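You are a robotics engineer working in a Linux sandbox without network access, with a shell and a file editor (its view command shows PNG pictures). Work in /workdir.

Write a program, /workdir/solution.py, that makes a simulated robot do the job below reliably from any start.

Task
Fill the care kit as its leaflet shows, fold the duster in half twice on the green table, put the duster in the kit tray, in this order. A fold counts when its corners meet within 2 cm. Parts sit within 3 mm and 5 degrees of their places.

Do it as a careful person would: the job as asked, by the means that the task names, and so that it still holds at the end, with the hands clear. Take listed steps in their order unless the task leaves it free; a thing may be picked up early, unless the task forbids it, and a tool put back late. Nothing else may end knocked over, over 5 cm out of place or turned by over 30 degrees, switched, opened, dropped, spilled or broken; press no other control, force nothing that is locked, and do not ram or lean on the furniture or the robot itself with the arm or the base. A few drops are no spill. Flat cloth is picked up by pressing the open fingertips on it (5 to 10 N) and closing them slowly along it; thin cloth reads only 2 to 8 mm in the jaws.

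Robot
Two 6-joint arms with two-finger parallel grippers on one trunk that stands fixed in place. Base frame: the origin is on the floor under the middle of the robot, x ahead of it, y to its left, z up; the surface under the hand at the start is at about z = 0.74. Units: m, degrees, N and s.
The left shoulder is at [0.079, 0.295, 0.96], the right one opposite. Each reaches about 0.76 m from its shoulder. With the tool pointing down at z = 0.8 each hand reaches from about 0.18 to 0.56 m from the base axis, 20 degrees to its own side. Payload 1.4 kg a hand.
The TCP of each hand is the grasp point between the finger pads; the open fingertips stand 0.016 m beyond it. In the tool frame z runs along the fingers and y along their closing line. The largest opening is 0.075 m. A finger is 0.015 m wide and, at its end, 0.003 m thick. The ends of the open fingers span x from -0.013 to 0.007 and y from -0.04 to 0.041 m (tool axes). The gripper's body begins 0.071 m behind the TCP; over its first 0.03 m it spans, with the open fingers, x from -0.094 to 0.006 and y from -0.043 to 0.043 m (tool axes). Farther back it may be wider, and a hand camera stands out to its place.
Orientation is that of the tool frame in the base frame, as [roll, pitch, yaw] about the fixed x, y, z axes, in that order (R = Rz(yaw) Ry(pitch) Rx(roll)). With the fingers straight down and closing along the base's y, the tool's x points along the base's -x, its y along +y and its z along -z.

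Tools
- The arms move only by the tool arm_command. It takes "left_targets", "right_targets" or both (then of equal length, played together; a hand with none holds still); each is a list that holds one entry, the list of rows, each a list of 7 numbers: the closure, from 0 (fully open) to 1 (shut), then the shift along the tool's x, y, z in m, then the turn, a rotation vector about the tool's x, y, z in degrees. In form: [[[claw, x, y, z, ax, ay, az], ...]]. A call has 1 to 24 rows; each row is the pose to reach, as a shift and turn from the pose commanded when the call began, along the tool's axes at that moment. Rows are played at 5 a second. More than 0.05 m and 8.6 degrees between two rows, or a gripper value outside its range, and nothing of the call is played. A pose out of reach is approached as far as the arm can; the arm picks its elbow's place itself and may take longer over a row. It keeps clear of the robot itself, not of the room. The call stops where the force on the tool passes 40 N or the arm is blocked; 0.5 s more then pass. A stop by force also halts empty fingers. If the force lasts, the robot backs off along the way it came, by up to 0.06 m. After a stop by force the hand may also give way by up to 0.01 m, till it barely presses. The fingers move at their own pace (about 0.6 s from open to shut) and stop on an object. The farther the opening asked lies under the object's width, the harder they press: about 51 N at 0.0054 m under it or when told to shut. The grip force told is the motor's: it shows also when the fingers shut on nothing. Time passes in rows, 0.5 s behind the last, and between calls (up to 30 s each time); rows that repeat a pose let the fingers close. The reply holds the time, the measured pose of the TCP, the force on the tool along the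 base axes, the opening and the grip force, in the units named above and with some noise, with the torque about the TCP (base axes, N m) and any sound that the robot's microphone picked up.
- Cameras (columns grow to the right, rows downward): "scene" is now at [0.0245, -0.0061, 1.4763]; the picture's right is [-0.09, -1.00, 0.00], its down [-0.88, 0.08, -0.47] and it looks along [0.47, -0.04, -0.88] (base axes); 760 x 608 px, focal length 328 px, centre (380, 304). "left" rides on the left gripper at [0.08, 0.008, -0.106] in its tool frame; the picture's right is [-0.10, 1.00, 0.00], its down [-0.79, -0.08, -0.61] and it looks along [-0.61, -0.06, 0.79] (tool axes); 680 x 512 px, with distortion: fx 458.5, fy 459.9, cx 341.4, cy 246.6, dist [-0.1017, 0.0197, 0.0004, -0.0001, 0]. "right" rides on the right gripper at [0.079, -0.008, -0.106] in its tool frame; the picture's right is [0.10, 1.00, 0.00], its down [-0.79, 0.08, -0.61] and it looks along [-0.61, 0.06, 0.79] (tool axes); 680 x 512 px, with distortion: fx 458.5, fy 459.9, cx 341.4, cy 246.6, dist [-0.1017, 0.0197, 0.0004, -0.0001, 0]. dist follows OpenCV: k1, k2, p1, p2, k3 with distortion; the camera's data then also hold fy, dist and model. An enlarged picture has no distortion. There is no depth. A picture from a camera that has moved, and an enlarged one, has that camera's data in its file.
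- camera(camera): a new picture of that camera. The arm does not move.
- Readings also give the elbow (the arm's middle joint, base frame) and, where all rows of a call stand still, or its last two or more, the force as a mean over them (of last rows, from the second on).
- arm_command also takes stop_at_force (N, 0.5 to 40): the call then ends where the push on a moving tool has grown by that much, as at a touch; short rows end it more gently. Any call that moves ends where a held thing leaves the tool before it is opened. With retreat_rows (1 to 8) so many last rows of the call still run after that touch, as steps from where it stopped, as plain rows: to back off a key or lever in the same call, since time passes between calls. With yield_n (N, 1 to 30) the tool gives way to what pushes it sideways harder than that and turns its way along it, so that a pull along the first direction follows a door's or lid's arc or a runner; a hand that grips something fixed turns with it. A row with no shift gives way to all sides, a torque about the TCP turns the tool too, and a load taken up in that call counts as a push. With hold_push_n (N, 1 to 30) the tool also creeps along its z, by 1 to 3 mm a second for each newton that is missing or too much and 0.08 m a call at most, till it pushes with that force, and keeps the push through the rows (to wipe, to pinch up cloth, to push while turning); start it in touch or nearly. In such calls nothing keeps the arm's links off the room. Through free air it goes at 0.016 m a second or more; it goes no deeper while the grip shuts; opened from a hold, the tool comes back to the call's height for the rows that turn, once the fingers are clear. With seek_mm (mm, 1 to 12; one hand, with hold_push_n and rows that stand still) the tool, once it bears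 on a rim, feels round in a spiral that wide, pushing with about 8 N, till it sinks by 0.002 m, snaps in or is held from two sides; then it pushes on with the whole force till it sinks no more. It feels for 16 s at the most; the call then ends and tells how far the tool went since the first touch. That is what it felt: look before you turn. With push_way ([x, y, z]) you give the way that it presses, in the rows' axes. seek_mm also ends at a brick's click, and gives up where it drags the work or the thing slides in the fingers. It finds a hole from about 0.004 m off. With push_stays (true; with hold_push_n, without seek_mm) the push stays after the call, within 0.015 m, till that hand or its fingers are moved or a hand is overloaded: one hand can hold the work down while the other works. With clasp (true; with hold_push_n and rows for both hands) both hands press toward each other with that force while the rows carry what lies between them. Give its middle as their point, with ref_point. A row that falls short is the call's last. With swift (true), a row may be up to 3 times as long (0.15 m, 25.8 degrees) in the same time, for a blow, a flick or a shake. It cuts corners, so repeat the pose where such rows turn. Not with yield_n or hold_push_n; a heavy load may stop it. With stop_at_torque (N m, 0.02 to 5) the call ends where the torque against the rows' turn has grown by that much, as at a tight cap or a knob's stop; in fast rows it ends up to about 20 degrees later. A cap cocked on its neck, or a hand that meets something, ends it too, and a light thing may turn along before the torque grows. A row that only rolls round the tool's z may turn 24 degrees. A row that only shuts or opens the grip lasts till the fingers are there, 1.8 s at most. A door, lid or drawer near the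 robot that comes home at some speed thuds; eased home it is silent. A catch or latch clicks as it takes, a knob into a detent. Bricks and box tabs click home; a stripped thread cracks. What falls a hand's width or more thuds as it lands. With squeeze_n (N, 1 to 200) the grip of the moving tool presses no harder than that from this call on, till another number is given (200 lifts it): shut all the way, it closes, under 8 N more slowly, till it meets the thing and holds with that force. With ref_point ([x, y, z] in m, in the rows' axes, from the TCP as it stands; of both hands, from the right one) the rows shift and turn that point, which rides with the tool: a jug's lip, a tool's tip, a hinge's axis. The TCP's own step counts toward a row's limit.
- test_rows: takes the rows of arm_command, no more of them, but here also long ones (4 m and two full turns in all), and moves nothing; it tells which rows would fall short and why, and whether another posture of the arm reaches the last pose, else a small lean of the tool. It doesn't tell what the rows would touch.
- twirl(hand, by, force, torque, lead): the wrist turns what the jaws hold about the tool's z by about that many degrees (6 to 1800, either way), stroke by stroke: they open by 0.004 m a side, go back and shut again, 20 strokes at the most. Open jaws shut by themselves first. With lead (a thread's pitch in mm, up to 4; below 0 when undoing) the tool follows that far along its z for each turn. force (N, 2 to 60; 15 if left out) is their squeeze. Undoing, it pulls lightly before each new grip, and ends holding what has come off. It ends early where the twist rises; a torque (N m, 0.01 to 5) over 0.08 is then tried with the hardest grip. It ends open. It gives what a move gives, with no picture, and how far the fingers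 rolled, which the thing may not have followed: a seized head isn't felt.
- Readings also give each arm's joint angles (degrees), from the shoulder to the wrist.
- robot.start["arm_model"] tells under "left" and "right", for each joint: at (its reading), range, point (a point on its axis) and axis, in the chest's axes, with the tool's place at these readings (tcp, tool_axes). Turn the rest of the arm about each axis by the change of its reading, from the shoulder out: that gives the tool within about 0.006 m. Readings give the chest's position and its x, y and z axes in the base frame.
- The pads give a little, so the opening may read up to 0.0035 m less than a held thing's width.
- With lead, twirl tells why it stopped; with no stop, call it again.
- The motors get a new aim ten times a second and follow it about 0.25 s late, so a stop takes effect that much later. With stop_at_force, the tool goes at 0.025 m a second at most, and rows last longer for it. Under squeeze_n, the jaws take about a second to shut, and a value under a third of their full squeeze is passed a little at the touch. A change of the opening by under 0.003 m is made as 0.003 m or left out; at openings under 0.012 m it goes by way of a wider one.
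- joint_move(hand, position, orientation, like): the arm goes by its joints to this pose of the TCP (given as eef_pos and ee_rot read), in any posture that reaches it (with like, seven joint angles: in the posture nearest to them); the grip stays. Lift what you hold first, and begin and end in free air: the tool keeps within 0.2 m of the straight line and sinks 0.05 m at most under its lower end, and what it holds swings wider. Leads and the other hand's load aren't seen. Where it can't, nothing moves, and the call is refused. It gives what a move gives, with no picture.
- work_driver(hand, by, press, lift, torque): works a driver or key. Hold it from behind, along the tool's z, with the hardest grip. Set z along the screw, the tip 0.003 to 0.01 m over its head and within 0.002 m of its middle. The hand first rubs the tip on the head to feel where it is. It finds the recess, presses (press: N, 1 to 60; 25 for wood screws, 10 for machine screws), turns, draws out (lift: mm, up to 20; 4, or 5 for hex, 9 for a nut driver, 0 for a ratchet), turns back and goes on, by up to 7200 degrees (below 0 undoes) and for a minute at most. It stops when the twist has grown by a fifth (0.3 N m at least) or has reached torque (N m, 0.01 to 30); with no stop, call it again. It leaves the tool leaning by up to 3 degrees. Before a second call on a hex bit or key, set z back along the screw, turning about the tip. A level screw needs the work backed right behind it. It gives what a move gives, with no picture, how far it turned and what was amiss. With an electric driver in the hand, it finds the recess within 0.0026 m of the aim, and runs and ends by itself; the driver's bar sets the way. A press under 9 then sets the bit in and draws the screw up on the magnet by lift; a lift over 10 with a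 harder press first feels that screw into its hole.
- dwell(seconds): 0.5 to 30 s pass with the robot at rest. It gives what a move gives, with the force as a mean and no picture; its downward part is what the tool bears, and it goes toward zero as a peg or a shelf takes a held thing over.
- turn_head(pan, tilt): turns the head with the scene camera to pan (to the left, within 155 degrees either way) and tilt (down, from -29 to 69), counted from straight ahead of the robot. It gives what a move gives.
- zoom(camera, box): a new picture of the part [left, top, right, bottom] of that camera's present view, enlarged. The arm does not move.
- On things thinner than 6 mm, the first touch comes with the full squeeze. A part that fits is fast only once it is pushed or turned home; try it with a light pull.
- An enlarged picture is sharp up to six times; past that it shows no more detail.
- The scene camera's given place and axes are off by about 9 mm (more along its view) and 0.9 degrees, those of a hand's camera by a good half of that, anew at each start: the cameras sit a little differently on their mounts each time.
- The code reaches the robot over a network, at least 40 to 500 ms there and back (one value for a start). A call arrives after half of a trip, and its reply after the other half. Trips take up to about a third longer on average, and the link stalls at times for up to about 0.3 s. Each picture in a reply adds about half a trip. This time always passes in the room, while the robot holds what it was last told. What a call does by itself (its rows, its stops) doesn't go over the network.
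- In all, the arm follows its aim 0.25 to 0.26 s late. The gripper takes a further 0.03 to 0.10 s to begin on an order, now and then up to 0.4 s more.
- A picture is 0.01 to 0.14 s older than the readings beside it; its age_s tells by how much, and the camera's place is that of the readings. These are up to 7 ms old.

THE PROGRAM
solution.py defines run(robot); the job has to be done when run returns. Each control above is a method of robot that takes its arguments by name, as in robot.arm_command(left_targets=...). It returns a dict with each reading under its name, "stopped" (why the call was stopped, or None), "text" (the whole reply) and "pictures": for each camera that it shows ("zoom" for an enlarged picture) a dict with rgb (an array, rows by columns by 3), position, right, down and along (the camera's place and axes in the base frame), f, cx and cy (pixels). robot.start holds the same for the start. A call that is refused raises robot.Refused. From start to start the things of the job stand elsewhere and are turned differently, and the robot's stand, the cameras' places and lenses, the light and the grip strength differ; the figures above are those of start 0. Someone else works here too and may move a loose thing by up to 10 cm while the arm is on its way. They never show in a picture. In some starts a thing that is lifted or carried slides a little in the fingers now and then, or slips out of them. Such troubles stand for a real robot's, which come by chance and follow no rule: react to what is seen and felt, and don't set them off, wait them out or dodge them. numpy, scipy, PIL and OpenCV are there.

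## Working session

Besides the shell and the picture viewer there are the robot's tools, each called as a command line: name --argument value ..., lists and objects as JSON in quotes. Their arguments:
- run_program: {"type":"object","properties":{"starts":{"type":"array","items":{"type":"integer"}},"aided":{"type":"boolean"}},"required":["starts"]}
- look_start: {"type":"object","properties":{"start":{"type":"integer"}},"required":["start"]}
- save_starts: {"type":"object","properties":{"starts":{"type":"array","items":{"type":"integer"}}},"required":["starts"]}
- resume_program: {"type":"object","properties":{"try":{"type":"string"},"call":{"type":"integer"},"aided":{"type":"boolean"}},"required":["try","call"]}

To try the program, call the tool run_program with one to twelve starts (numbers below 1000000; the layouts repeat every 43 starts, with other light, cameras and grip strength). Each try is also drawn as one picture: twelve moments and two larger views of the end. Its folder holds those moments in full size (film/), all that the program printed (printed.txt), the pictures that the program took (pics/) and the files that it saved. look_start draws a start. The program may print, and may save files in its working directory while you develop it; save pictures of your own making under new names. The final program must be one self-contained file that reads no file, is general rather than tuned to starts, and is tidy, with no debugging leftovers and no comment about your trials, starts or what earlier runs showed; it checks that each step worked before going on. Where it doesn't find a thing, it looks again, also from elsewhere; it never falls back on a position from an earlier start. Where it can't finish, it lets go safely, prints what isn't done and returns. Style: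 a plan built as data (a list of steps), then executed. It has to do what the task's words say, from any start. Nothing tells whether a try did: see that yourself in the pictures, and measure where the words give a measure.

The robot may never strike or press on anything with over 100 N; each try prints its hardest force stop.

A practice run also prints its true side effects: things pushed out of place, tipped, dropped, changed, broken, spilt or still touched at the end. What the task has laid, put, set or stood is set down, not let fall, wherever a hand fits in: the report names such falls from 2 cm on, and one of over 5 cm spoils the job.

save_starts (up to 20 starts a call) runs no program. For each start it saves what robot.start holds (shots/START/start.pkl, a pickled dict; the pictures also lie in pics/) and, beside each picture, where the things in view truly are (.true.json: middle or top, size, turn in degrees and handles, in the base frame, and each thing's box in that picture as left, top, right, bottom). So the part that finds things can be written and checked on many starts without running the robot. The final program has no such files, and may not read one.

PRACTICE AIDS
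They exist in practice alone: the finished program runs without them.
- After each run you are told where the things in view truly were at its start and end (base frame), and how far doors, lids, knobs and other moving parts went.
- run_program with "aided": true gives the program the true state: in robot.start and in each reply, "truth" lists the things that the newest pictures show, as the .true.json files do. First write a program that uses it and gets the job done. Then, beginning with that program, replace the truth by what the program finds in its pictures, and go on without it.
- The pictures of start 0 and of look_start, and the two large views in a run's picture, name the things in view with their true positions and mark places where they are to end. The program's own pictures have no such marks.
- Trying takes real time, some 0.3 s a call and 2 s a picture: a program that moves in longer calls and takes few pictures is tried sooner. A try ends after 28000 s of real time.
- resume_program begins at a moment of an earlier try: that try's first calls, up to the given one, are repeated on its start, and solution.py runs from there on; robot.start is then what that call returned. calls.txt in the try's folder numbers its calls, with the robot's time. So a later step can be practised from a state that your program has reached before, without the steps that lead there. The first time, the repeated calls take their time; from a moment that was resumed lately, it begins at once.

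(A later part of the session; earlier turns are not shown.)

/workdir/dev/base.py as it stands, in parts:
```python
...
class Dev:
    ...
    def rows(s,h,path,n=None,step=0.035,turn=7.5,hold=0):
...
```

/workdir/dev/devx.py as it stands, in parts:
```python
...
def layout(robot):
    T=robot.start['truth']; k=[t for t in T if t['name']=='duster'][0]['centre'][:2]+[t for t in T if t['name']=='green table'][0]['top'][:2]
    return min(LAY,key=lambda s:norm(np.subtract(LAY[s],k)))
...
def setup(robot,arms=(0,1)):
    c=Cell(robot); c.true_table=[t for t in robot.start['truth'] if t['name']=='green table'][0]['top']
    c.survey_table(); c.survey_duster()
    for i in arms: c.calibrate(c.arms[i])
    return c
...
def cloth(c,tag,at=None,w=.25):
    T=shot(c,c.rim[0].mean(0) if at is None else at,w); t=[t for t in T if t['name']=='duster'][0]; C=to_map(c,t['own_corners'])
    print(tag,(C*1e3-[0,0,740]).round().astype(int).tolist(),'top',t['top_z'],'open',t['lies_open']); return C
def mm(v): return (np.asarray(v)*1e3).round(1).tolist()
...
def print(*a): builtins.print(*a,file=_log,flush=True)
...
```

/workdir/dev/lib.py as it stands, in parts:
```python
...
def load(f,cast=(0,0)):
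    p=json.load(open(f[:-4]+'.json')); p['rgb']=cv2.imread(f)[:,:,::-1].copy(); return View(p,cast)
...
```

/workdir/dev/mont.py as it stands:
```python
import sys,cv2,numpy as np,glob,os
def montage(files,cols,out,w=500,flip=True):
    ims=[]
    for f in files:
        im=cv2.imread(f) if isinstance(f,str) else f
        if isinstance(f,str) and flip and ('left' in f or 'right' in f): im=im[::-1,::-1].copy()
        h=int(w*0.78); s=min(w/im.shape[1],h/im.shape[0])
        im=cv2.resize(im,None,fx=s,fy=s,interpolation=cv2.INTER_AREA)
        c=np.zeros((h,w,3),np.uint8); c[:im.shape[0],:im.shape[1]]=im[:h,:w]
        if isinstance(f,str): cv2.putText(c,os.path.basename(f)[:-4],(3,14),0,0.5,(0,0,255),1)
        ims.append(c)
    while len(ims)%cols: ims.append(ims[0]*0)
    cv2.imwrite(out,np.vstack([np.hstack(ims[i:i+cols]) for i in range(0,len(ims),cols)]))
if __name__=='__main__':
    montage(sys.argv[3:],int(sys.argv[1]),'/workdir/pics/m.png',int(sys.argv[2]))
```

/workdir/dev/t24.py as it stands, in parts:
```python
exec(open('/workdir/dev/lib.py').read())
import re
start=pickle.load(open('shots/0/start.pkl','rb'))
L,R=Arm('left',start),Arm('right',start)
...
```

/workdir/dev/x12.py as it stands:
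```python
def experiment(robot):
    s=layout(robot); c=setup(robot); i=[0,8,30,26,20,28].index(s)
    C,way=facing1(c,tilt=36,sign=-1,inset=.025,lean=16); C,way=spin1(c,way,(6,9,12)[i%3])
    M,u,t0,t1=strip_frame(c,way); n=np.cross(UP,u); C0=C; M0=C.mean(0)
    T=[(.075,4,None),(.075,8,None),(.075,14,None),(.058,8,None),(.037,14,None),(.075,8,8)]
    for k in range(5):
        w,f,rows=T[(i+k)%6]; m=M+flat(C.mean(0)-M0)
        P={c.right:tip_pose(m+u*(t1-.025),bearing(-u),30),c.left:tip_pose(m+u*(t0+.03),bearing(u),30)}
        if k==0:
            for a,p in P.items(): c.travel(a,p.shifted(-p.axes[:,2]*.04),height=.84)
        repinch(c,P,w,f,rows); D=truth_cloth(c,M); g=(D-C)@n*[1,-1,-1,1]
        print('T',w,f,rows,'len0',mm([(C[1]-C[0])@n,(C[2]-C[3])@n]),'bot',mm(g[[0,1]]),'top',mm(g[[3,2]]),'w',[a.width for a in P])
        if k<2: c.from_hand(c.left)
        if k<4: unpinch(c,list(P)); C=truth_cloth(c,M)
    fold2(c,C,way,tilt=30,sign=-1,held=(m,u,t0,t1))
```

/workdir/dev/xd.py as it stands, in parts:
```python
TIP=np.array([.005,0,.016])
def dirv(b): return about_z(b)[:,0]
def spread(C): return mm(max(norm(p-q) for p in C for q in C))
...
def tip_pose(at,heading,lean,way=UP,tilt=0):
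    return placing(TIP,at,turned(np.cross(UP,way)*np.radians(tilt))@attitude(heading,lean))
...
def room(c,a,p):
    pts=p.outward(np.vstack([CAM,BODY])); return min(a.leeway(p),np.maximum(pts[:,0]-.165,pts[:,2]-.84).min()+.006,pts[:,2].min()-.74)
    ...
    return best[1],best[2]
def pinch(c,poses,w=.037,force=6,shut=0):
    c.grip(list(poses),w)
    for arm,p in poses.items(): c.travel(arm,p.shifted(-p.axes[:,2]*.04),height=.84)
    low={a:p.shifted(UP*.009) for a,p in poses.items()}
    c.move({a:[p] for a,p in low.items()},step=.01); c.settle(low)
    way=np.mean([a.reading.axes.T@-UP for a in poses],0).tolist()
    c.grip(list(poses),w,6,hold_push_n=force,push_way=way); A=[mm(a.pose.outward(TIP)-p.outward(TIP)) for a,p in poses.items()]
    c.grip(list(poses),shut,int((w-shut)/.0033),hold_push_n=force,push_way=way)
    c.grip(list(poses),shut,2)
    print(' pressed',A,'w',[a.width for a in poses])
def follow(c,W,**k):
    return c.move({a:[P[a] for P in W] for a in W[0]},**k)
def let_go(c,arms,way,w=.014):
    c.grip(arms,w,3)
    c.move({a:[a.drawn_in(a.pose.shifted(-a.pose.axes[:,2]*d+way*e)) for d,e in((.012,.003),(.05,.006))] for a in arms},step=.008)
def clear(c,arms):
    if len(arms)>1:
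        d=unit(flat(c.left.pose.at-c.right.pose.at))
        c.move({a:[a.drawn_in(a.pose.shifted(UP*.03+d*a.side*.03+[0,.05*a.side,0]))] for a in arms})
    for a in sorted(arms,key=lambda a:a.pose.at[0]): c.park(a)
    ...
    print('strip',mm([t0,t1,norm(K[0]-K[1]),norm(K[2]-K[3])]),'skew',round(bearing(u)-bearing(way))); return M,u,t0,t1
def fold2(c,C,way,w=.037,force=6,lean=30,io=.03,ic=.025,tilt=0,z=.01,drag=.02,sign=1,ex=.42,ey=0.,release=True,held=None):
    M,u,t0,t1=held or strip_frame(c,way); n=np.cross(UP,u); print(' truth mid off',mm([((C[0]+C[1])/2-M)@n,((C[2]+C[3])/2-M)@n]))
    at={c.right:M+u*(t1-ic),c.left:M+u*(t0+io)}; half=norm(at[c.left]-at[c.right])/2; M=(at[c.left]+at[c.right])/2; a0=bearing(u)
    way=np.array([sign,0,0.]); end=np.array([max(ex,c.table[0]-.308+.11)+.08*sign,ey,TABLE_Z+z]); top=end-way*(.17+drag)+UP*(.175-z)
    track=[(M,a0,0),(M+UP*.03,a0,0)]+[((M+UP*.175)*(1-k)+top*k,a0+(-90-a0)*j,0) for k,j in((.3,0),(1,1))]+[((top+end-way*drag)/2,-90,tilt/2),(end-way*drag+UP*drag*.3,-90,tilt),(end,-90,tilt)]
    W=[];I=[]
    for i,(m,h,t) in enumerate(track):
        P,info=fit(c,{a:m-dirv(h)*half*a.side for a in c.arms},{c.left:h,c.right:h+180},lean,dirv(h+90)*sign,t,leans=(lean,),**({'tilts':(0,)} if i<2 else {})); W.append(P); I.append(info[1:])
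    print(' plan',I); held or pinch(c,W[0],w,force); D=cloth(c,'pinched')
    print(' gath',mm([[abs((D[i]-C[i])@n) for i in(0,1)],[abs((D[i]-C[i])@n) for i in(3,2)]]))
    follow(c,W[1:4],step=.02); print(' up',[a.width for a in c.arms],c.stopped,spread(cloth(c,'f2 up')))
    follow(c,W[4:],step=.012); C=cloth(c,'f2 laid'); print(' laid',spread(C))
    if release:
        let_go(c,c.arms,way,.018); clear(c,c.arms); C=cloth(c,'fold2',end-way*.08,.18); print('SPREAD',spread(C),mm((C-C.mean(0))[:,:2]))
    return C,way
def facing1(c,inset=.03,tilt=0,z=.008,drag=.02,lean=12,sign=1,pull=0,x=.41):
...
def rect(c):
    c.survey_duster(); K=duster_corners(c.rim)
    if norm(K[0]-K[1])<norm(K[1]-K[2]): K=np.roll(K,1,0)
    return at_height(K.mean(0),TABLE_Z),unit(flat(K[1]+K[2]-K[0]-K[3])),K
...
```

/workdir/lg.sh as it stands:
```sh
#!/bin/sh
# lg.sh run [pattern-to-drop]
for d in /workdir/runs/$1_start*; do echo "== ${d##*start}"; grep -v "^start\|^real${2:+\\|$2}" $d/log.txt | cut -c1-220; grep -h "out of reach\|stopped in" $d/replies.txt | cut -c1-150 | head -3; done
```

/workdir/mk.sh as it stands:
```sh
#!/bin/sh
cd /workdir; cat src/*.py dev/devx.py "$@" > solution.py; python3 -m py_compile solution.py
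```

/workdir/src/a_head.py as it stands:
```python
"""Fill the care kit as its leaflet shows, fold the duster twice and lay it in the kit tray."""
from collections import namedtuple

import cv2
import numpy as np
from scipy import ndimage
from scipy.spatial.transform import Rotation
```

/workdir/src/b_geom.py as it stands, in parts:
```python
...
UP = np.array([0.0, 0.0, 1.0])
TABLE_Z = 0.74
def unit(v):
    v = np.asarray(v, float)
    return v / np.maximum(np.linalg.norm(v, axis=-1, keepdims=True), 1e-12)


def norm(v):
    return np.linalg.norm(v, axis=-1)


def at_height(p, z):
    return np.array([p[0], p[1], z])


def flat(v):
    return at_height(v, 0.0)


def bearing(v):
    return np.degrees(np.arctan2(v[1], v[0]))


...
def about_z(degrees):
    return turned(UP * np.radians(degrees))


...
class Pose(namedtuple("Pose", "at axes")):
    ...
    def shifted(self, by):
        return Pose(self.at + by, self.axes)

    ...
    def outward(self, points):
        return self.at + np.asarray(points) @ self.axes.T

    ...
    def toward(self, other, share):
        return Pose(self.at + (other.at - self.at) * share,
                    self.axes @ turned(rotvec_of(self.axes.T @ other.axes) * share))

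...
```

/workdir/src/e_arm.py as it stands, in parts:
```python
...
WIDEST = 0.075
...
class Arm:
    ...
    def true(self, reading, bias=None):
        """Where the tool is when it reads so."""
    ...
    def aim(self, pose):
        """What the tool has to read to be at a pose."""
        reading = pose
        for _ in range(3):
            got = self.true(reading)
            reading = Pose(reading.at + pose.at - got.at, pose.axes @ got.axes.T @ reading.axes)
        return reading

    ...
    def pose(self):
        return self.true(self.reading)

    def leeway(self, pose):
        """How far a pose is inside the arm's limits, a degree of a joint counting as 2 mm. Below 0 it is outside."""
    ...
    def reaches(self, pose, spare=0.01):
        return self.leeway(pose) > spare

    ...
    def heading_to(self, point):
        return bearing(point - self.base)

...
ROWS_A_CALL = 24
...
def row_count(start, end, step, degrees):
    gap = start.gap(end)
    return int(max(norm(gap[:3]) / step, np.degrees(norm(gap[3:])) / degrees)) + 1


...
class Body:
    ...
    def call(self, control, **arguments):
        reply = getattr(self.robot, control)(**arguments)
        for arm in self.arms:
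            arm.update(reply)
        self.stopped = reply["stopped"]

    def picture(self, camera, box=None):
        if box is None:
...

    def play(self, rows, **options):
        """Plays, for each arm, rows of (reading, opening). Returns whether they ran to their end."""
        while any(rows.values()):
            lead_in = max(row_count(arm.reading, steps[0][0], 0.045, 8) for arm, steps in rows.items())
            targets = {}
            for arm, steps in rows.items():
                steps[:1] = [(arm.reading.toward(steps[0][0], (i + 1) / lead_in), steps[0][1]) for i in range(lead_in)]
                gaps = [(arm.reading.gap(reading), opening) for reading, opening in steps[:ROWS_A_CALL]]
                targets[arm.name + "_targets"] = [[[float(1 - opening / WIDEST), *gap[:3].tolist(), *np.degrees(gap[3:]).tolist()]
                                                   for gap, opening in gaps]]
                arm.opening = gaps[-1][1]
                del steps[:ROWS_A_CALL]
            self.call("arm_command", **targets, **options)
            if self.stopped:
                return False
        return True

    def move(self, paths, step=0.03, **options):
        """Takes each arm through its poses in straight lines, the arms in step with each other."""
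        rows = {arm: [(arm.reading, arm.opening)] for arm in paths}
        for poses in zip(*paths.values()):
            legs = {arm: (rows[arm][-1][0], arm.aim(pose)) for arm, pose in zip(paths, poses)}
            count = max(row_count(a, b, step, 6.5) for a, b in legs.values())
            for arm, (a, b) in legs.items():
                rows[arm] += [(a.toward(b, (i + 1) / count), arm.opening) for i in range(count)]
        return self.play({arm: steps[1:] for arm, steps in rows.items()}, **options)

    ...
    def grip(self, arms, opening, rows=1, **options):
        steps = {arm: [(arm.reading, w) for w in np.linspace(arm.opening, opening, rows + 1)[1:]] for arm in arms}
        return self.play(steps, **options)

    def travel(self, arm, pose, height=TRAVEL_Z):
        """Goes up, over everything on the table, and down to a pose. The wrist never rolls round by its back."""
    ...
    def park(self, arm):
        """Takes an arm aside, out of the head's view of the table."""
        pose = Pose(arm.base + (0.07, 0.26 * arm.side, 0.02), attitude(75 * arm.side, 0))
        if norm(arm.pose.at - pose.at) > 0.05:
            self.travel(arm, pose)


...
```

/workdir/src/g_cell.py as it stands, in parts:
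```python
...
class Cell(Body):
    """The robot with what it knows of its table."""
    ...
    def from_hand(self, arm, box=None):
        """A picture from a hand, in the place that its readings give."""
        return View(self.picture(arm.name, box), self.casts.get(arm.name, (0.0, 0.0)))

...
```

```bash
cd /workdir && ls runs | tail -12; ./lg.sh 023 | head -120; grep -n "left the tool" runs/023_start0/replies.txt | cut -c1-300 | head
```

```text
022_start0
022_start2
022_start26
022_start28
022_start30
022_start8
023_start0
023_start20
023_start26
023_start28
023_start30
023_start8
== 0
 plan [(0, 80), (0, 99), (0, 37), (12, 49), (18.0, 97), (36, 37), (36, 21)]
 pressed [[1.5, 0.4, 0.5], [-1.3, 0.4, -2.2]] w [0.0018, 0.0018]
f1 up [[531, 200, 27], [511, -121, 26], [525, -130, 27], [533, 192, 33]] top 0.926 open 0.1
 hang [-1.1, 8.0, -6.0] [-14.2, 8.8, -1.0]
f1 laid [[484, 198, 1], [482, -124, 1], [481, -131, 2], [483, 191, 2]] top 0.76 open 0.52
 laid [1.9, 7.0] [0.9, 7.0]
fold1 [[484, 198, 1], [482, -124, 1], [482, -131, 2], [483, 191, 2]] top 0.756 open 0.53
GAPS [1.9, 7.0] [-0.1, 7.0]
turned [[323, 184, 1], [579, 4, 1], [584, 3, 2], [326, 179, 2]] top 0.756 open 0.52
 spin 6 gaps [5.4, -2.3] [4.6, 2.1] angle -35 len 312.8
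turned [[250, 72, 1], [564, 58, 1], [569, 60, 2], [255, 69, 2]] top 0.756 open 0.52
 spin 6 gaps [5.2, -2.7] [4.9, 2.3] angle -2 len 314.6
strip [-83.1, 73.0, 318.8, 319.9] skew 2
T 0.075 4 None len0 [314.3, 314.2] bot [31.7, 24.3] top [44.7, 27.3] w [0.0018, 0.0025]
T 0.075 8 None len0 [296.0, 284.0] bot [39.0, 29.1] top [41.0, 24.9] w [0.006, 0.0037]
T 0.075 14 None len0 [287.0, 279.1] bot [36.0, 21.1] top [37.9, 20.0] w [0.0025, 0.0035]
T 0.058 8 None len0 [284.4, 275.5] bot [34.8, 16.1] top [35.9, 16.0] w [0.0018, 0.003]
T 0.037 14 None len0 [249.8, 241.0] bot [17.0, 3.0] top [20.0, 12.8] w [0.002, 0.0112]
 truth mid off [-8.3, 6.4]
 plan [(0, 46), (0, 76), (0, 51), (12, 33), (15.0, 118), (30, 42), (30, 36)]
pinched [[298, 121, 1], [528, 14, 1], [528, -8, 1], [320, 117, 2]] top 0.77 open 0.39
 gath [[17.0, 3.0], [20.0, 12.8]]
f2 up [[524, 91, 20], [558, 18, 56], [558, 1, 70], [520, 94, 40]] top 0.935 open 0.12
 up [0.011, 0.0018] None 108.7
f2 laid [[490, 89, 1], [464, 31, 17], [448, 14, 20], [471, 86, 1]] top 0.792 open 0.24
 laid 89.0
fold2 [[487, 90, 1], [461, 32, 17], [447, 16, 20], [467, 87, 1]] top 0.788 open 0.27
SPREAD 87.2 [[21.7, 34.1], [-4.3, -24.3], [-19.1, -40.6], [1.7, 30.8]]
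stopped in row 20 (right hand): the held thing left the tool; the commanded pose is now the measured one
stopped in row 3 (left hand): the held thing left the tool; the commanded pose is now the measured one
stopped in row 12 (left hand): the held thing left the tool; the commanded pose is now the measured one
== 20
 plan [(0, 80), (0, 99), (0, 36), (12, 47), (18.0, 102), (36, 29), (36, 14)]
 pressed [[0.2, 0.0, 0.4], [0.8, 0.9, -0.3]] w [0.0019, 0.0017]
f1 up [[517, 178, 27], [518, -145, 27], [519, -151, 29], [526, 171, 33]] top 0.927 open 0.09
 hang [-9.0, 7.0, -6.0] [-1.0, 6.0, -2.0]
f1 laid [[483, 179, 1], [482, -145, 1], [482, -150, 2], [480, 173, 2]] top 0.758 open 0.51
 laid [3.0, 6.0] [0.0, 5.0]
fold1 [[483, 179, 1], [482, -145, 1], [482, -150, 2], [480, 173, 2]] top 0.756 open 0.52
GAPS [3.0, 6.0] [0.0, 5.0]
turned [[344, 174, 1], [576, -33, 1], [582, -33, 2], [345, 168, 2]] top 0.756 open 0.52
 spin 9 gaps [4.7, -3.8] [4.5, 4.0] angle -41 len 311.0
turned [[264, 87, 1], [569, 38, 1], [574, 40, 2], [268, 83, 2]] top 0.756 open 0.52
 spin 9 gaps [4.6, -3.3] [4.6, 2.8] angle -9 len 308.8
turned [[257, 75, 1], [569, 42, 1], [574, 45, 2], [261, 71, 2]] top 0.756 open 0.51
 spin 9 gaps [4.4, -3.6] [4.7, 3.5] angle -5 len 313.6
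strip [-83.6, 72.6, 318.8, 317.7] skew -3
T 0.037 14 None len0 [313.3, 313.9] bot [-0.2, 0.9] top [26.0, 29.9] w [0.0017, 0.0019]
T 0.075 8 8 len0 [319.7, 278.4] bot [31.1, 23.6] top [36.0, 17.5] w [0.0029, 0.0086]
T 0.075 4 None len0 [315.7, 276.7] bot [24.6, 21.9] top [27.4, 17.4] w [0.0029, 0.0036]
T 0.075 8 None len0 [320.9, 286.7] bot [29.6, 22.9] top [28.7, 23.6] w [0.0023, 0.0027]
T 0.075 14 None len0 [318.5, 285.3] bot [43.4, 28.7] top [43.7, 22.6] w [0.0023, 0.0032]
 truth mid off [-7.9, 6.8]
 plan [(0, 46), (0, 76), (0, 67), (12, 43), (15.0, 118), (30, 42), (30, 36)]
pinched [[255, 37, 1], [502, 41, 1], [506, 36, 1], [287, 44, 2]] top 0.778 open 0.36
 gath [[43.4, 28.7], [43.7, 22.6]]
f2 up [[506, 58, 51], [544, 72, 50], [553, 65, 41], [507, 67, 81]] top 0.951 open 0.12
 up [0.0027, 0.0023] None 61.0
f2 laid [[443, 64, 1], [474, 71, 1], [491, 64, 1], [379, 61, 0]] top 0.782 open 0.25
 laid 112.1
fold2 [[441, 67, 1], [473, 73, 1], [490, 65, 1], [377, 62, 1]] top 0.777 open 0.27
SPREAD 113.1 [[-4.2, 0.5], [27.8, 6.4], [44.7, -1.7], [-68.3, -5.2]]
stopped in row 6 (right hand): the held thing left the tool; the commanded pose is now the measured one
== 26
 plan [(0, 80), (0, 94), (0, 27), (12, 40), (18.0, 102), (36, 43), (36, 37)]
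 pressed [[-2.5, -0.5, -0.9], [0.7, 0.2, -1.2]] w [0.0018, 0.0016]
f1 up [[529, 165, 26], [508, -156, 31], [605, -121, 57], [534, 156, 31]] top 0.929 open 0.11
 hang [-5.1, 8.9, -5.0] [-97.6, -35.1, -26.0]
f1 laid [[493, 163, 1], [481, -162, 1], [488, -166, 2], [490, 156, 2]] top 0.762 open 0.51
 laid [2.9, 7.0] [-7.1, 4.9]
fold1 [[492, 162, 1], [482, -162, 1], [487, -167, 2], [489, 155, 2]] top 0.757 open 0.52
GAPS [2.9, 7.0] [-5.1, 4.9]
turned [[303, 131, 1], [594, -4, 1], [600, 4, 2], [308, 125, 2]] top 0.761 open 0.52
 spin 6 gaps [7.1, -3.3] [2.0, 9.8] angle -24 len 321.2
turned [[269, 88, 1], [583, 32, 1], [588, 40, 2], [275, 84, 2]] top 0.76 open 0.51
 spin 6 gaps [6.6, -2.8] [3.4, 8.8] angle -9 len 318.7
turned [[264, 82, 1], [581, 32, 1], [585, 41, 2], [271, 77, 2]] top 0.76 open 0.51
 spin 6 gaps [7.7, -3.7] [2.4, 9.5] angle -8 len 320.6
strip [-82.4, 75.2, 323.0, 314.7] skew -6
T 0.058 8 None len0 [320.1, 315.5] bot [23.6, 17.1] top [32.2, 19.1] w [0.0018, 0.0086]
T 0.037 14 None len0 [310.8, 298.0] bot [5.3, 9.8] top [9.1, 23.8] w [0.002, 0.0022]
T 0.075 8 8 len0 [314.9, 294.5] bot [36.3, 32.7] top [44.4, 25.3] w [0.0036, 0.003]
T 0.075 4 None len0 [299.7, 281.2] bot [29.8, 27.4] top [31.9, 27.2] w [0.0026, 0.0028]
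T 0.075 8 None len0 [307.4, 290.4] bot [31.3, 29.6] top [34.1, 28.8] w [0.003, 0.0032]
 truth mid off [-8.7, 9.0]
 plan [(0, 46), (0, 76), (0, 47), (12, 39), (15.0, 115), (30, 42), (30, 36)]
pinched [[262, 69, 1], [508, 53, 1], [519, 62, 2], [292, 76, 1]] top 0.776 open 0.38
 gath [[31.3, 29.6], [34.1, 28.8]]
f2 up [[526, 43, 24], [537, 75, 63], [547, 66, 51], [522, 65, 57]] top 0.949 open 0.1
 up [0.0032, 0.003] None 51.9
f2 laid [[476, 48, 2], [453, 73, 1], [468, 71, 4], [422, 52, 1]] top 0.782 open 0.23
 laid 54.2
fold2 [[476, 47, 1], [453, 73, 1], [469, 71, 3], [422, 52, 1]] top 0.776 open 0.27
SPREAD 54.2 [[21.1, -13.5], [-2.1, 12.2], [13.9, 10.4], [-32.9, -9.1]]
stopped in row 15 (right hand): the held thing left the tool; the commanded pose is now the measured one
stopped in row 2 (left hand): the held thing left the tool; the commanded pose is now the measured one
stopped in row 12 (left hand): the held thing left the tool; the commanded pose is now the measured one
== 28
 plan [(0, 80), (0, 76), (12, 55), (12, 36), (18.0, 106), (36, 31), (36, 15)]
 pressed [[0.2, 0.0, 0.9], [-1.7, -0.9, -1.6]] w [0.0018, 0.0017]
f1 up [[532, 186, 25], [534, -136, 27], [541, -143, 29], [545, 179, 31]] top 0.927 open 0.1
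 hang [-13.0, 7.0, -6.0] [-7.0, 7.0, -2.0]
f1 laid [[487, 185, 1], [487, -139, 1], [488, -144, 2], [482, 178, 2]] top 0.762 open 0.51
 laid [5.0, 7.0] [-1.0, 5.0]
fold1 [[487, 185, 1], [487, -139, 1], [488, -144, 2], [482, 178, 2]] top 0.756 open 0.53
GAPS [5.0, 7.0] [-1.0, 5.0]
turned [[363, 184, 1], [581, -35, 1], [589, -29, 1], [363, 178, 2]] top 0.756 open 0.52
 spin 12 gaps [4.2, -4.2] [1.4, 9.9] angle -44 len 308.3
turned [[274, 91, 1], [576, 33, 1], [578, 41, 1], [277, 85, 2]] top 0.757 open 0.51
 spin 12 gaps [4.1, -5.3] [0.5, 8.2] angle -10 len 307.3
turned [[267, 80, 1], [575, 40, 1], [577, 49, 1], [270, 74, 2]] top 0.756 open 0.51
 spin 12 gaps [3.7, -5.6] [0.9, 9.2] angle -6 len 310.5
strip [-80.5, 77.2, 311.7, 325.6] skew -3
T 0.075 8 8 len0 [309.6, 307.8] bot [35.0, 9.8] top [33.9, 25.1] w [0.0022, 0.0026]
T 0.075 4 None len0 [278.7, 291.3] bot [34.1, 15.3] top [41.2, 25.0] w [0.0026, 0.0028]
T 0.075 8 None len0 [275.5, 291.7] bot [35.1, 28.4] top [33.2, 26.0] w [0.0061, 0.0082]
T 0.075 14 None len0 [258.2, 283.6] bot [39.3, 14.8] top [45.5, 15.8] w [0.0029, 0.0028]
T 0.058 8 None len0 [274.2, 291.5] bot [30.0, 14.0] top [33.8, 19.3] w [0.0025, 0.0024]
 truth mid off [1.8, -2.5]
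1689:stopped in row 20 (right hand): the held thing left the tool; the commanded pose is now the measured one
2229:stopped in row 3 (left hand): the held thing left the tool; the commanded pose is now the measured one
2499:stopped in row 12 (left hand): the held thing left the tool; the commanded pose is now the measured one
```

```bash
cd /workdir && ls runs/023_start0 runs/023_start0/pics | grep -v json | tr '\n' ' '; sed -n 1675,1700p runs/023_start0/replies.txt | cut -c1-200; grep -n "^#.*zoom\|^#.*camera" runs/023_start0/replies.txt | tail -22 | cut -c1-90
```

```text
runs/023_start0: calls.txt film film.png log.txt pics printed.txt replies.txt solution.py  runs/023_start0/pics: 000_left.png 000_right.png 000_scene.png 005_scene.png 006_zoom.png 007_zoom.png 008_zoom.png 009_zoom.png 010_scene.png 011_zoom.png 015_zoom.png 017_left.png 020_left.png 022_left.png 025_left.png 027_left.png 029_left.png 032_left.png 039_zoom.png 041_right.png 044_right.png 046_right.png 049_right.png 051_right.png 054_right.png 056_right.png 060_zoom.png 078_zoom.png 081_zoom.png 091_zoom.png 092_scene.png 093_zoom.png 104_zoom.png 105_scene.png 106_zoom.png 118_zoom.png 119_scene.png 120_zoom.png 121_scene.png 122_zoom.png 136_zoom.png 137_left.png 142_zoom.png 152_zoom.png 153_left.png 159_zoom.png 167_zoom.png 174_zoom.png 182_zoom.png 188_zoom.png 196_zoom.png 197_zoom.png 200_zoom.png 202_zoom.png 211_zoom.png right_eef_pos: [0.4106, -0.0602, 0.7649]
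right_ee_rot: [-176.8, 33.3, -91.4]
right_ft_force: [0.3, -1.7, 1.0]
right_mean force: [-0.54, -4.58, 5.96]
right_moment: [0.12, 0.03, -0.03]
right_gripper_width: 0.0065
right_grasp_force: 0.0
right_joint angles: [28.6, 36.9, 0.0, 110.7, 11.2, 63.5, -53.9]
right_elbow: [0.2169, -0.2139, 1.1712]
left joints allow a turn about the tool's z of: [60.0, -180.0]
right joints allow a turn about the tool's z of: [180.0, -60.0]
chest position: [-0.0002, 0.0001, 0.9599]
chest axes: [[1.0, 0.0, 0.0001], [0.0, 1.0, 0.0], [-0.0001, 0.0, 1.0]]
head pan, tilt: [0.1, 54.0]
stopped in row 20 (right hand): the held thing left the tool; the commanded pose is now the measured one
#111 arm_command {'right_targets': 2, 'left_targets': 2}
t: 209.7
left_eef_pos: [0.4189, 0.0373, 0.76]
left_ee_rot: [-179.2, 31.2, 89.7]
left_ft_force: [0.8, 0.8, 1.8]
left_mean force: [0.11, 0.83, 2.54]
left_moment: [-0.1, 0.02, 0.01]
left_gripper_width: 0.0025
left_grasp_force: 51.2
left_joint angles: [30.7, 43.3, 0.0, 98.6, 21.8, 63.0, -55.9]
left_elbow: [0.233, 0.1969, 1.1521]
1248:#85 camera {'camera': 'scene'}
1249:#86 zoom {'camera': 'scene', 'box': [262, 264, 478, 438]}
1452:#96 zoom {'camera': 'scene', 'box': [270, 271, 470, 431]}
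1453:#97 camera {'camera': 'scene'}
1454:#98 zoom {'camera': 'scene', 'box': [278, 265, 495, 438]}
1455:#99 camera {'camera': 'scene'}
1456:#100 zoom {'camera': 'scene', 'box': [278, 265, 495, 438]}
1715:#112 zoom {'camera': 'scene', 'box': [267, 256, 507, 448]}
1716:#113 camera {'camera': 'left'}
1815:#118 zoom {'camera': 'scene', 'box': [267, 256, 507, 448]}
1984:#126 zoom {'camera': 'scene', 'box': [267, 256, 507, 448]}
1985:#127 camera {'camera': 'left'}
2084:#132 zoom {'camera': 'scene', 'box': [267, 256, 507, 448]}
2255:#140 zoom {'camera': 'scene', 'box': [267, 256, 507, 448]}
2354:#145 zoom {'camera': 'scene', 'box': [267, 256, 507, 448]}
2525:#153 zoom {'camera': 'scene', 'box': [267, 256, 507, 448]}
2624:#158 zoom {'camera': 'scene', 'box': [267, 256, 507, 448]}
2794:#166 zoom {'camera': 'scene', 'box': [267, 256, 507, 448]}
2795:#167 zoom {'camera': 'scene', 'box': [286, 271, 487, 432]}
2819:#169 zoom {'camera': 'scene', 'box': [286, 271, 487, 432]}
2843:#171 zoom {'camera': 'scene', 'box': [286, 271, 487, 432]}
3003:#179 zoom {'camera': 'scene', 'box': [309, 289, 454, 405]}
```

```bash
cd /workdir && P=runs/023_start0/pics; python3 dev/mont.py 3 560 $P/091_zoom.png $P/122_zoom.png $P/136_zoom.png $P/137_left.png $P/142_zoom.png $P/211_zoom.png
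```

```text
(no output)
```

View /workdir/pics/m.png

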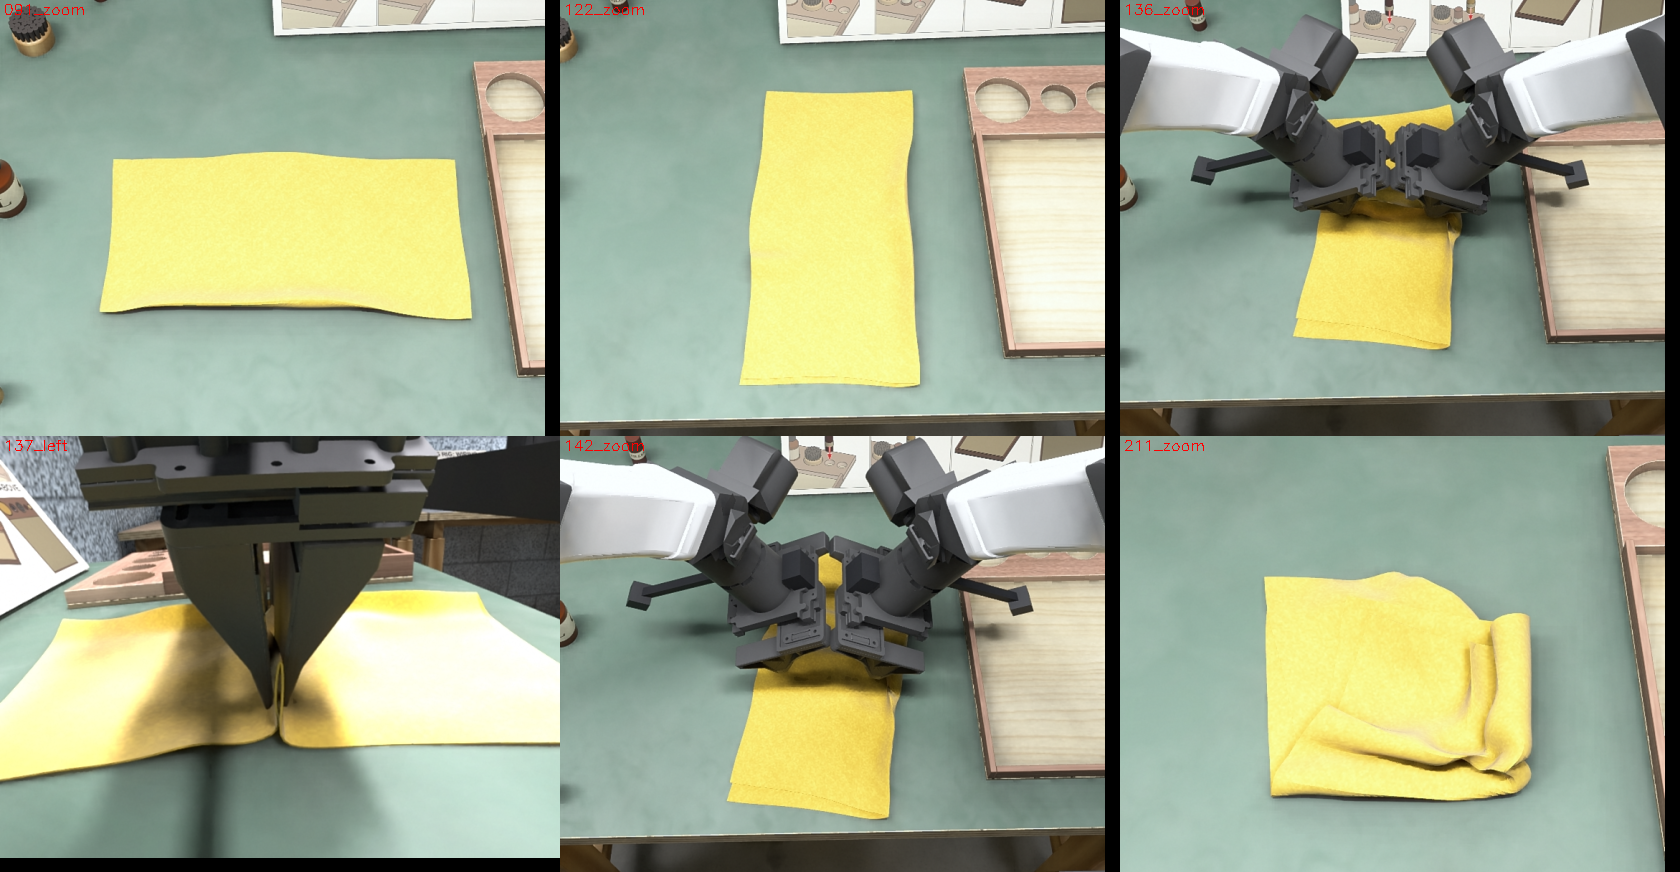

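```bash
cd /workdir && cat dev/lib.py | head -60; cat dev/t25.py | head -50; python3 - <<'E'
import json
for t in json.load(open('/workdir/shots/0/pics/000_scene.true.json')) if False else []: print(t)
import glob
f=glob.glob('/workdir/shots/0/**/*scene*.true.json',recursive=True); print(f)
d=json.load(open(f[0]))
for t in (d if isinstance(d,list) else d.get('things',d)): print(t)
E
```

```text
import glob, json, pickle, sys, os, time
for f in sorted(glob.glob('/workdir/src/*.py')): exec(compile(open(f).read(),f,'exec'))
np.set_printoptions(precision=4,suppress=True,linewidth=170)
sys.path.insert(0,'/workdir/dev')
from mont import montage
def load(f,cast=(0,0)):
    p=json.load(open(f[:-4]+'.json')); p['rgb']=cv2.imread(f)[:,:,::-1].copy(); return View(p,cast)
def rundir(s,run): return f'/workdir/runs/{run}_start{s}/'
def files(s,run): return sorted(glob.glob(rundir(s,run)+'pics/*.png'))[3:]
def truth0(s):
    return json.load(open(f'/workdir/shots/{s%43}/pics/000_scene.true.json'))['things']
def draw(view,P=None,col=(255,0,0),im=None,px=None):
    if im is None: im=np.ascontiguousarray(view.rgb[:,:,::-1].astype(np.uint8))
    for u in (view.project(P) if px is None else px):
        if abs(u).max()<5000: cv2.circle(im,tuple(np.round(u).astype(int)),1,col,-1)
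    return im
SURV=[(s,'010') for s in [1,2,5,11,13,16,20,27,31,36,39,42]]+[(s,'011') for s in [3,7,14,22,25,37]]

def scene_views(s,run,n=5):
    F=files(s,run)[:n]; cast=colour_cast(load(F[0])); return [load(f,cast) for f in F]
def gray(m): return cv2.cvtColor((m*255).astype(np.uint8),8)
exec(open('/workdir/dev/lib.py').read()); exec(open('/workdir/dev/xd.py').read())
def mm(v): return (np.asarray(v)*1e3).round(1).tolist()
class R: start=pickle.load(open('shots/0/start.pkl','rb'))
c=Cell(R)
for a in c.arms: a.aim=lambda p:p
def parts(a,P):
    s,e,p,w,ac=a.skeleton(P); ax=np.cross(ac,unit(w-p)); ax*=np.sign(ax@(w-a.base))
    seg=lambda u,v:np.linspace(u,v,12)
    S=[(seg(s,e),.045),(seg(e,p),.045),(seg(p,w),.035),(seg(w,w+ax*.06),.03),(seg(w,P.outward([-.044,0,-.1])),.035),(P.outward(BODY),0),(P.outward(CAM),0)]
    return np.vstack([x for x,r in S]),np.concatenate([[r]*len(x) for x,r in S])
def gap(P):
    (p,r),(q,s)=(parts(a,P[a]) for a in c.arms); return round((norm(p[:,None]-q)-r[:,None]-s).min()*1e3)
for s in range(43):
    T=truth0(s); C=np.array([t for t in T if t['name']=='duster'][0]['own_corners']); c.table=[t for t in T if t['name']=='green table'][0]['top']
    print(s,end=' '); W,way=plan1(c,C,tilt=30); print('     gap',[gap(P) for P in W])
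['/workdir/shots/0/pics/000_scene.true.json']
{'name': 'polish tin', 'centre': [0.356, 0.335, 0.755], 'size': [0.056, 0.056, 0.03], 'yaw': 120.0, 'tilt': 0, 'foot_top_z': [0.74, 0.77], 'box': [206, 322, 236, 348]}
{'name': 'oil bottle', 'centre': [0.445, 0.283, 0.779], 'size': [0.034, 0.034, 0.078], 'yaw': 68.0, 'tilt': 0, 'foot_top_z': [0.74, 0.818], 'box': [233, 283, 256, 309]}
{'name': 'buffing brush', 'centre': [0.637, 0.288, 0.759], 'size': [0.04, 0.04, 0.038], 'yaw': 42.0, 'tilt': 0, 'foot_top_z': [0.74, 0.778]}
{'name': 'filler stick', 'centre': [0.701, 0.227, 0.765], 'size': [0.019, 0.019, 0.05], 'yaw': -64.0, 'tilt': 0, 'foot_top_z': [0.74, 0.79], 'box': [267, 208, 279, 225]}
{'name': 'filler stick', 'centre': [0.264, 0.264, 0.765], 'size': [0.019, 0.019, 0.05], 'yaw': -78.0, 'tilt': 0, 'foot_top_z': [0.74, 0.79], 'box': [239, 361, 256, 376]}
{'name': 'duster', 'centre': [0.423, 0.032, 0.74], 'corners': [[0.576, 0.198, 0.741], [0.253, 0.196, 0.741], [0.262, -0.128, 0.741], [0.585, -0.125, 0.741]], 'top_z': 0.743, 'own_corners': [[0.253, 0.196, 0.741], [0.262, -0.128, 0.741], [0.585, -0.125, 0.741], [0.576, 0.198, 0.741]], 'lies_open': 1.0, 'box': [281, 247, 422, 374]}
{'name': 'green table', 'top': [0.535, -0.02, 0.74], 'size': [0.89, 0.61], 'yaw': -90.0}
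{'name': 'kit tray', 'top': [0.389, -0.286, 0.745], 'size': [0.224, 0.222], 'yaw': -90.0}
{'name': 'kit tray', 'centre': [0.43, -0.286, 0.753], 'size': [0.236, 0.316, 0.026], 'yaw': -90.0, 'tilt': 0, 'foot_top_z': [0.74, 0.766], 'box': [418, 235, 542, 349]}
```

```bash
cd /workdir && python3 - <<'E'
import re
s=open('src/e_arm.py').read()
old=s[s.index('    def play(self'):s.index('    def move(self')]
new='''    def play(self, rows, limp=False, **options):
        """Plays, for each arm, rows of (reading, opening). Returns whether they ran to their end.

        A limp load may seem to leave the jaws while it shifts in them; then the rows go on.
        """
        while any(rows.values()):
            lead_in = max(row_count(arm.reading, steps[0][0], 0.045, 8) for arm, steps in rows.items())
            targets = {}
            for arm, steps in rows.items():
                steps[:1] = [(arm.reading.toward(steps[0][0], (i + 1) / lead_in), steps[0][1]) for i in range(lead_in)]
                gaps = [(arm.reading.gap(reading), opening) for reading, opening in steps[:ROWS_A_CALL]]
                targets[arm.name + "_targets"] = [[[float(1 - opening / WIDEST), *gap[:3].tolist(), *np.degrees(gap[3:]).tolist()]
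                                                   for gap, opening in gaps]]
            last = re.search(r"stopped in row (\\d+)", self.call("arm_command", **targets, **options))
            played = max(int(last[1]), 1) if last else ROWS_A_CALL
            for arm, steps in rows.items():
                arm.opening = steps[:played][-1][1]
                del steps[:played]
            if self.stopped and not (limp and "left the tool" in self.stopped):
                return False
        return True

'''
s=s.replace(old,new).replace('''        self.stopped = reply["stopped"]
''','''        self.stopped = reply["stopped"]
        return reply["text"]
''')
open('src/e_arm.py','w').write(s)
s=open('src/a_head.py').read().replace('from collections','import re\nfrom collections'); open('src/a_head.py','w').write(s)
s=open('dev/xd.py').read()
s=s.replace("c.grip(list(poses),shut,int((w-shut)/.0033),hold_push_n=force,push_way=way)","c.grip(list(poses),shut,rows or int((w-shut)/.0033),hold_push_n=force,push_way=way,limp=True)")
s=s.replace("def pinch(c,poses,w=.037,force=6,shut=0):","def pinch(c,poses,w=.037,force=6,shut=0,rows=None):")
s=s.replace("c.grip(list(poses),shut,2)\n    print(' pressed',A,'w',[a.width for a in poses])","c.grip(list(poses),shut,2,limp=True)\n    print(' pressed',A,'shut',[mm(a.pose.outward(TIP)-p.outward(TIP)) for a,p in poses.items()],'w',[a.width for a in poses])")
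s=s.replace("return c.move({a:[P[a] for P in W] for a in W[0]},**k)","return c.move({a:[P[a] for P in W] for a in W[0]},limp=True,**k)")
s=s.replace("sign=1,ex=.42,ey=0.,release=True,held=None):","sign=1,ex=.42,ey=0.,release=True,held=None,rows=None):").replace("held or pinch(c,W[0],w,force)","held or pinch(c,W[0],w,force,rows=rows)")
s=s.replace("c.grip(arms,w,3)\n","c.grip(arms,w,3,limp=True)\n")
s+='''
def spin2(c,offset=-15,r=.10,force=3,stretch=.002,rows=22):
    M,u,K=rect(c); u=u*np.sign(-u[1]); h=bearing(u); G=np.array([c.table[0]-.308+.185,max(0.,c.table[1]-.04),TABLE_Z])
    def at(k): return {a:M+(G-M)*np.clip(2*k-1,0,1)-a.side*dirv(h*(1-k)+offset)*(r+stretch*k) for a in c.arms}
    def path(k):
        P={}
        for a,p in at(k).items():
            head=.45*a.heading_to(p)-.55*90*a.side
            P[a]=next((q for q in (tip_pose(p,head,l) for l in range(22,50)) if a.reaches(q,.02)),tip_pose(p,head,50))
        return P
    P=path(0); c.grip(c.arms,0)
    print(' spinplan',[[(round(room(c,a,p)*1e3),round(np.degrees(np.arccos(-p.axes[2,2])))) for a,p in path(k).items()] for k in(0,.5,1)])
    for a,p in P.items(): c.travel(a,p.shifted(UP*.03),height=.84)
    c.move({a:[p.shifted(UP*.006)] for a,p in P.items()},step=.01); pw=np.mean([a.reading.axes.T@-UP for a in P],0).tolist()
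    c.grip(list(P),0,7,hold_push_n=force,push_way=pw); dz={a:(a.pose.outward(TIP)-P[a].outward(TIP))[2] for a in P}
    W=[path(k) for k in np.linspace(0,1,rows+1)[1:]]; W+=W[-1:]*2
    c.play({a:[(a.aim(w[a].shifted(UP*dz[a])),0) for w in W] for a in P},limp=True,hold_push_n=force,push_way=pw)
    print(' spun',c.stopped,mm(list(dz.values())),[mm(a.pose.outward(TIP)-W[-1][a].outward(TIP)) for a in P])
    c.move({a:[a.pose.shifted(UP*.04)] for a in P},step=.01); clear(c,list(P))
    C=cloth(c,'turned'); print('GAPS',mm(C[0]-C[3])[:2],mm(C[1]-C[2])[:2],'angle',round(bearing(C[1]+C[2]-C[0]-C[3])),'len',mm(norm(C[1]-C[0]))); return C,np.array([0,-1.,0])
def report(c,tag,at,w=.2):
    C=cloth(c,tag,at,w); print(' ',tag,'SPREAD',spread(C),mm((C-C.mean(0))[:,:2]),'w',c.right.width); return C
def carry(c,mode,regrip):
    a=c.right; tray=np.array([c.table[0]-.146,c.table[1]-.266,.745]); way=np.array([-1.,0,0]); here=a.pose.outward(TIP)
    let_go(c,[c.left],way,.018); c.move({c.left:[c.left.pose.shifted([0,.05,.03])]}); c.park(c.left); C=report(c,'left off',here+[.06,.05,0])
    if regrip:
        P=a.pose; c.grip([a],.025,3,limp=True)
        if regrip>1: c.move({a:[P.shifted(-P.axes[:,2]*d+way*e) for d,e in((.012,.003),(.06,.006))]},step=.008,limp=True)
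        c.call('dwell',seconds=1); report(c,'open',here+[.06,.05,0]); c.from_hand(a)
        if regrip>1: c.grip([a],.035); c.move({a:[P.shifted(-P.axes[:,2]*d+way*e) for d,e in((.012,.012),(-.002,.008))]},step=.008)
        c.grip([a],0,6,limp=True); c.grip([a],0,2,limp=True); C=report(c,'regrip',here+[.06,.05,0])
    here=a.pose.outward(TIP); reach=C.mean(0)-here; L=norm(flat(reach)); print(' reach',mm(reach))
    d=dirv(bearing(reach)); end=tray+[.052,.052,0]*np.array(1)+[.028,.028,0]-reach*[1,1,0]; end[2]=.745+.012
    if mode=='H':
        W=[tip_pose(at_height(here+d*L*.15,.80),80,20,way,15),tip_pose(at_height(here+d*L*.5,.88),65,8),tip_pose(at_height(here+d*L*.8,.74+L+.012),45+90,0)]
        W[1]=tip_pose(at_height(here+d*L*.5,.88),100,8); W[2]=tip_pose(at_height(here+d*L*.8,.74+L+.02),110,-5)
        c.move({a:W},step=.015,limp=True); report(c,'hang',here,.28)
        top=at_height(end+d*(L+.012),.77+L+.02); W=[tip_pose(at_height(a.pose.outward(TIP),top[2]),110,-5),tip_pose(top,125,-5)]
        c.move({a:W},step=.012,limp=True); c.call('dwell',seconds=1); report(c,'over',tray,.28)
        W=[tip_pose(at_height(top,.745+L+.002),125,-5),tip_pose(at_height(end+d*L*.55,.745+L*.55),115,5,-d,15),tip_pose(end+d*.025+UP*.012,100,20,-d,25),tip_pose(end,100,20,-d,25)]
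    else:
        mid=tray+[.02,.06,0]
        W=[tip_pose(at_height(here+[.01,-.03,0],.79),90,30,way,15),tip_pose(at_height(mid,.80),90,30),tip_pose(at_height(tray+[.03,0,0],.79),90,30,way,10),tip_pose(end+d*.025+UP*.012,90,25,-d,20),tip_pose(end,90,25,-d,20)]
    print(' room',[round(a.leeway(p)*1e3) for p in W]); c.move({a:W},step=.01,limp=True); report(c,'laid',tray)
    c.grip([a],.02,3,limp=True); c.move({a:[a.pose.shifted(-a.pose.axes[:,2]*k) for k in(.012,.06)]},step=.008,limp=True); c.park(a); C=report(c,'END',tray); print(' intray',mm(C.mean(0)-tray))
'''
open('dev/xd.py','w').write(s)
open('dev/x13.py','w').write('''
def experiment(robot):
    s=layout(robot); c=setup(robot); i=[0,8,30,26,20,28].index(s)
    C,way=facing1(c,tilt=36,sign=-1,inset=.025,lean=16); C,way=spin2(c,offset=(0,-15,-25)[i%3])
    C,way=fold2(c,C,way,w=.075,force=(5,9)[i%2],tilt=30,sign=-1,release=False,rows=(22,22,12)[i%3])
    carry(c,'HL'[i//3],i%3)
''')
E
./mk.sh dev/xd.py dev/x13.py; cat > dev/t30.py <<'E'
exec(open('/workdir/dev/lib.py').read()); exec(open('/workdir/dev/xd.py').read())
class R: start=pickle.load(open('shots/0/start.pkl','rb'))
c=Cell(R); a=c.right; a.aim=lambda p:p
for tx,ty in((.535,-.02),(.535,-.07),(.535,.03),(.635,-.07),(.635,.08),(.585,-.12),(.485,.03)):
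    tray=np.array([tx-.146,ty-.266,.745]); d=dirv(45); L=.18; end=tray+[.08,.08,0]-d*L; end[2]=.757; top=at_height(end+d*(L+.012),.77+L+.02)
    print(tx,ty,'bearing',round(a.heading_to(top)),round(a.heading_to(end)),[[round(a.leeway(p)*1e3) for p in (tip_pose(top,h,-5),tip_pose(end,h,20,-d,25))] for h in(100,110,125,135,-45)])
E
python3 dev/t30.py
```

```text
0.535 -0.02 bearing 14 -7 [[-8, -24], [-1, -46], [9, -76], [9, -95], [-43, 44]]
0.535 -0.07 bearing 7 -16 [[1, -48], [7, -69], [15, -98], [-5, -116], [-44, 69]]
0.535 0.03 bearing 20 3 [[-29, 5], [-14, -18], [-1, -50], [6, -70], [-41, 31]]
0.635 -0.07 bearing 6 -12 [[-48, -26], [-37, -48], [-31, -78], [-30, -97], [-91, 155]]
0.635 0.08 bearing 21 10 [[-96, 37], [-85, 13], [-69, -21], [-58, -42], [-109, 128]]
0.585 -0.12 bearing 0 -22 [[-23, -54], [-9, -74], [1, -103], [-21, -121], [-48, 138]]
0.485 0.03 bearing 23 4 [[0, -4], [5, -27], [13, -58], [17, -77], [-6, -17]]
```

```bash
cd /workdir && python3 - <<'E'
s=open('dev/xd.py').read()
a=s.index("    d=dirv(bearing(reach)); end=tray"); b=s.index("    print(' room'")
s=s[:a]+'''    d=dirv(bearing(reach)); end=tray+[.075,.075,0]-reach*[1,1,0]; end[2]=.745+.012
    if mode=='H':
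        g=dirv(30); W=[tip_pose(at_height(here+g*.02,.80),95,25,-g,25),tip_pose(at_height(here+g*L*.5,.88),105,12,-g,20),tip_pose(at_height(here+g*L*.8,.74+L+.025),115,0,-g,20)]
        print(' room',[round(a.leeway(p)*1e3) for p in W]); c.move({a:W},step=.015,limp=True); report(c,'hang',here,.28)
        R=about_z(-90); end=tray+R@(end-tray); g=R@g; corner=tray+[.075,-.075,0]; top=at_height(corner,.77+L+.01); now=a.pose.outward(TIP)
        W=[tip_pose(at_height(now,top[2]),115,0,-dirv(30),20),tip_pose(at_height((now+top)/2-[.04,0,0],top[2]),70,0,-dirv(-15),20),tip_pose(top,30,0,-g,25)]
        print(' room',[round(a.leeway(p)*1e3) for p in W]); c.move({a:W},step=.012,limp=True); c.call('dwell',seconds=1); report(c,'over',tray,.28)
        d=unit(flat(corner-end)); W=[tip_pose(at_height(top,.745+L+.002),30,0,-g,25),tip_pose(at_height(end+d*L*.55,.745+L*.55),25,5,-g,25),tip_pose(end+d*.025+UP*.012,10,15,-g,28),tip_pose(end,5,20,-g,28)]
    elif mode=='L':
        W=[tip_pose(at_height(here+[.01,-.02,0],.79),90,30,way,20),tip_pose(at_height(tray+[.0,.10,0],.80),75,30,way,15),tip_pose(at_height(tray+[.02,-.03,0],.79),70,30,way,15),tip_pose(end+[.035,0,.012],85,25,way,25),tip_pose(end,90,25,way,25)]
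    else:
        W=[tip_pose(at_height(here+[.02,-.01,0],.82),90,25,way,15),tip_pose(at_height(tray+[.03,.12,0],.85),90,20,way,15),tip_pose(at_height(tray+[.04,.02,0],.84),90,20,way,15),tip_pose(end+[.03,.015,.015],90,25,way,25),tip_pose(end,90,25,way,25)]
'''+s[b:]
open('dev/xd.py','w').write(s)
s=open('dev/x13.py').read().replace("carry(c,'HL'[i//3],i%3)","carry(c,'HLMLMH'[i],(0,0,1,1,2,2)[i])"); open('dev/x13.py','w').write(s)
E
./mk.sh dev/xd.py dev/x13.py
```

```text
(no output)
```

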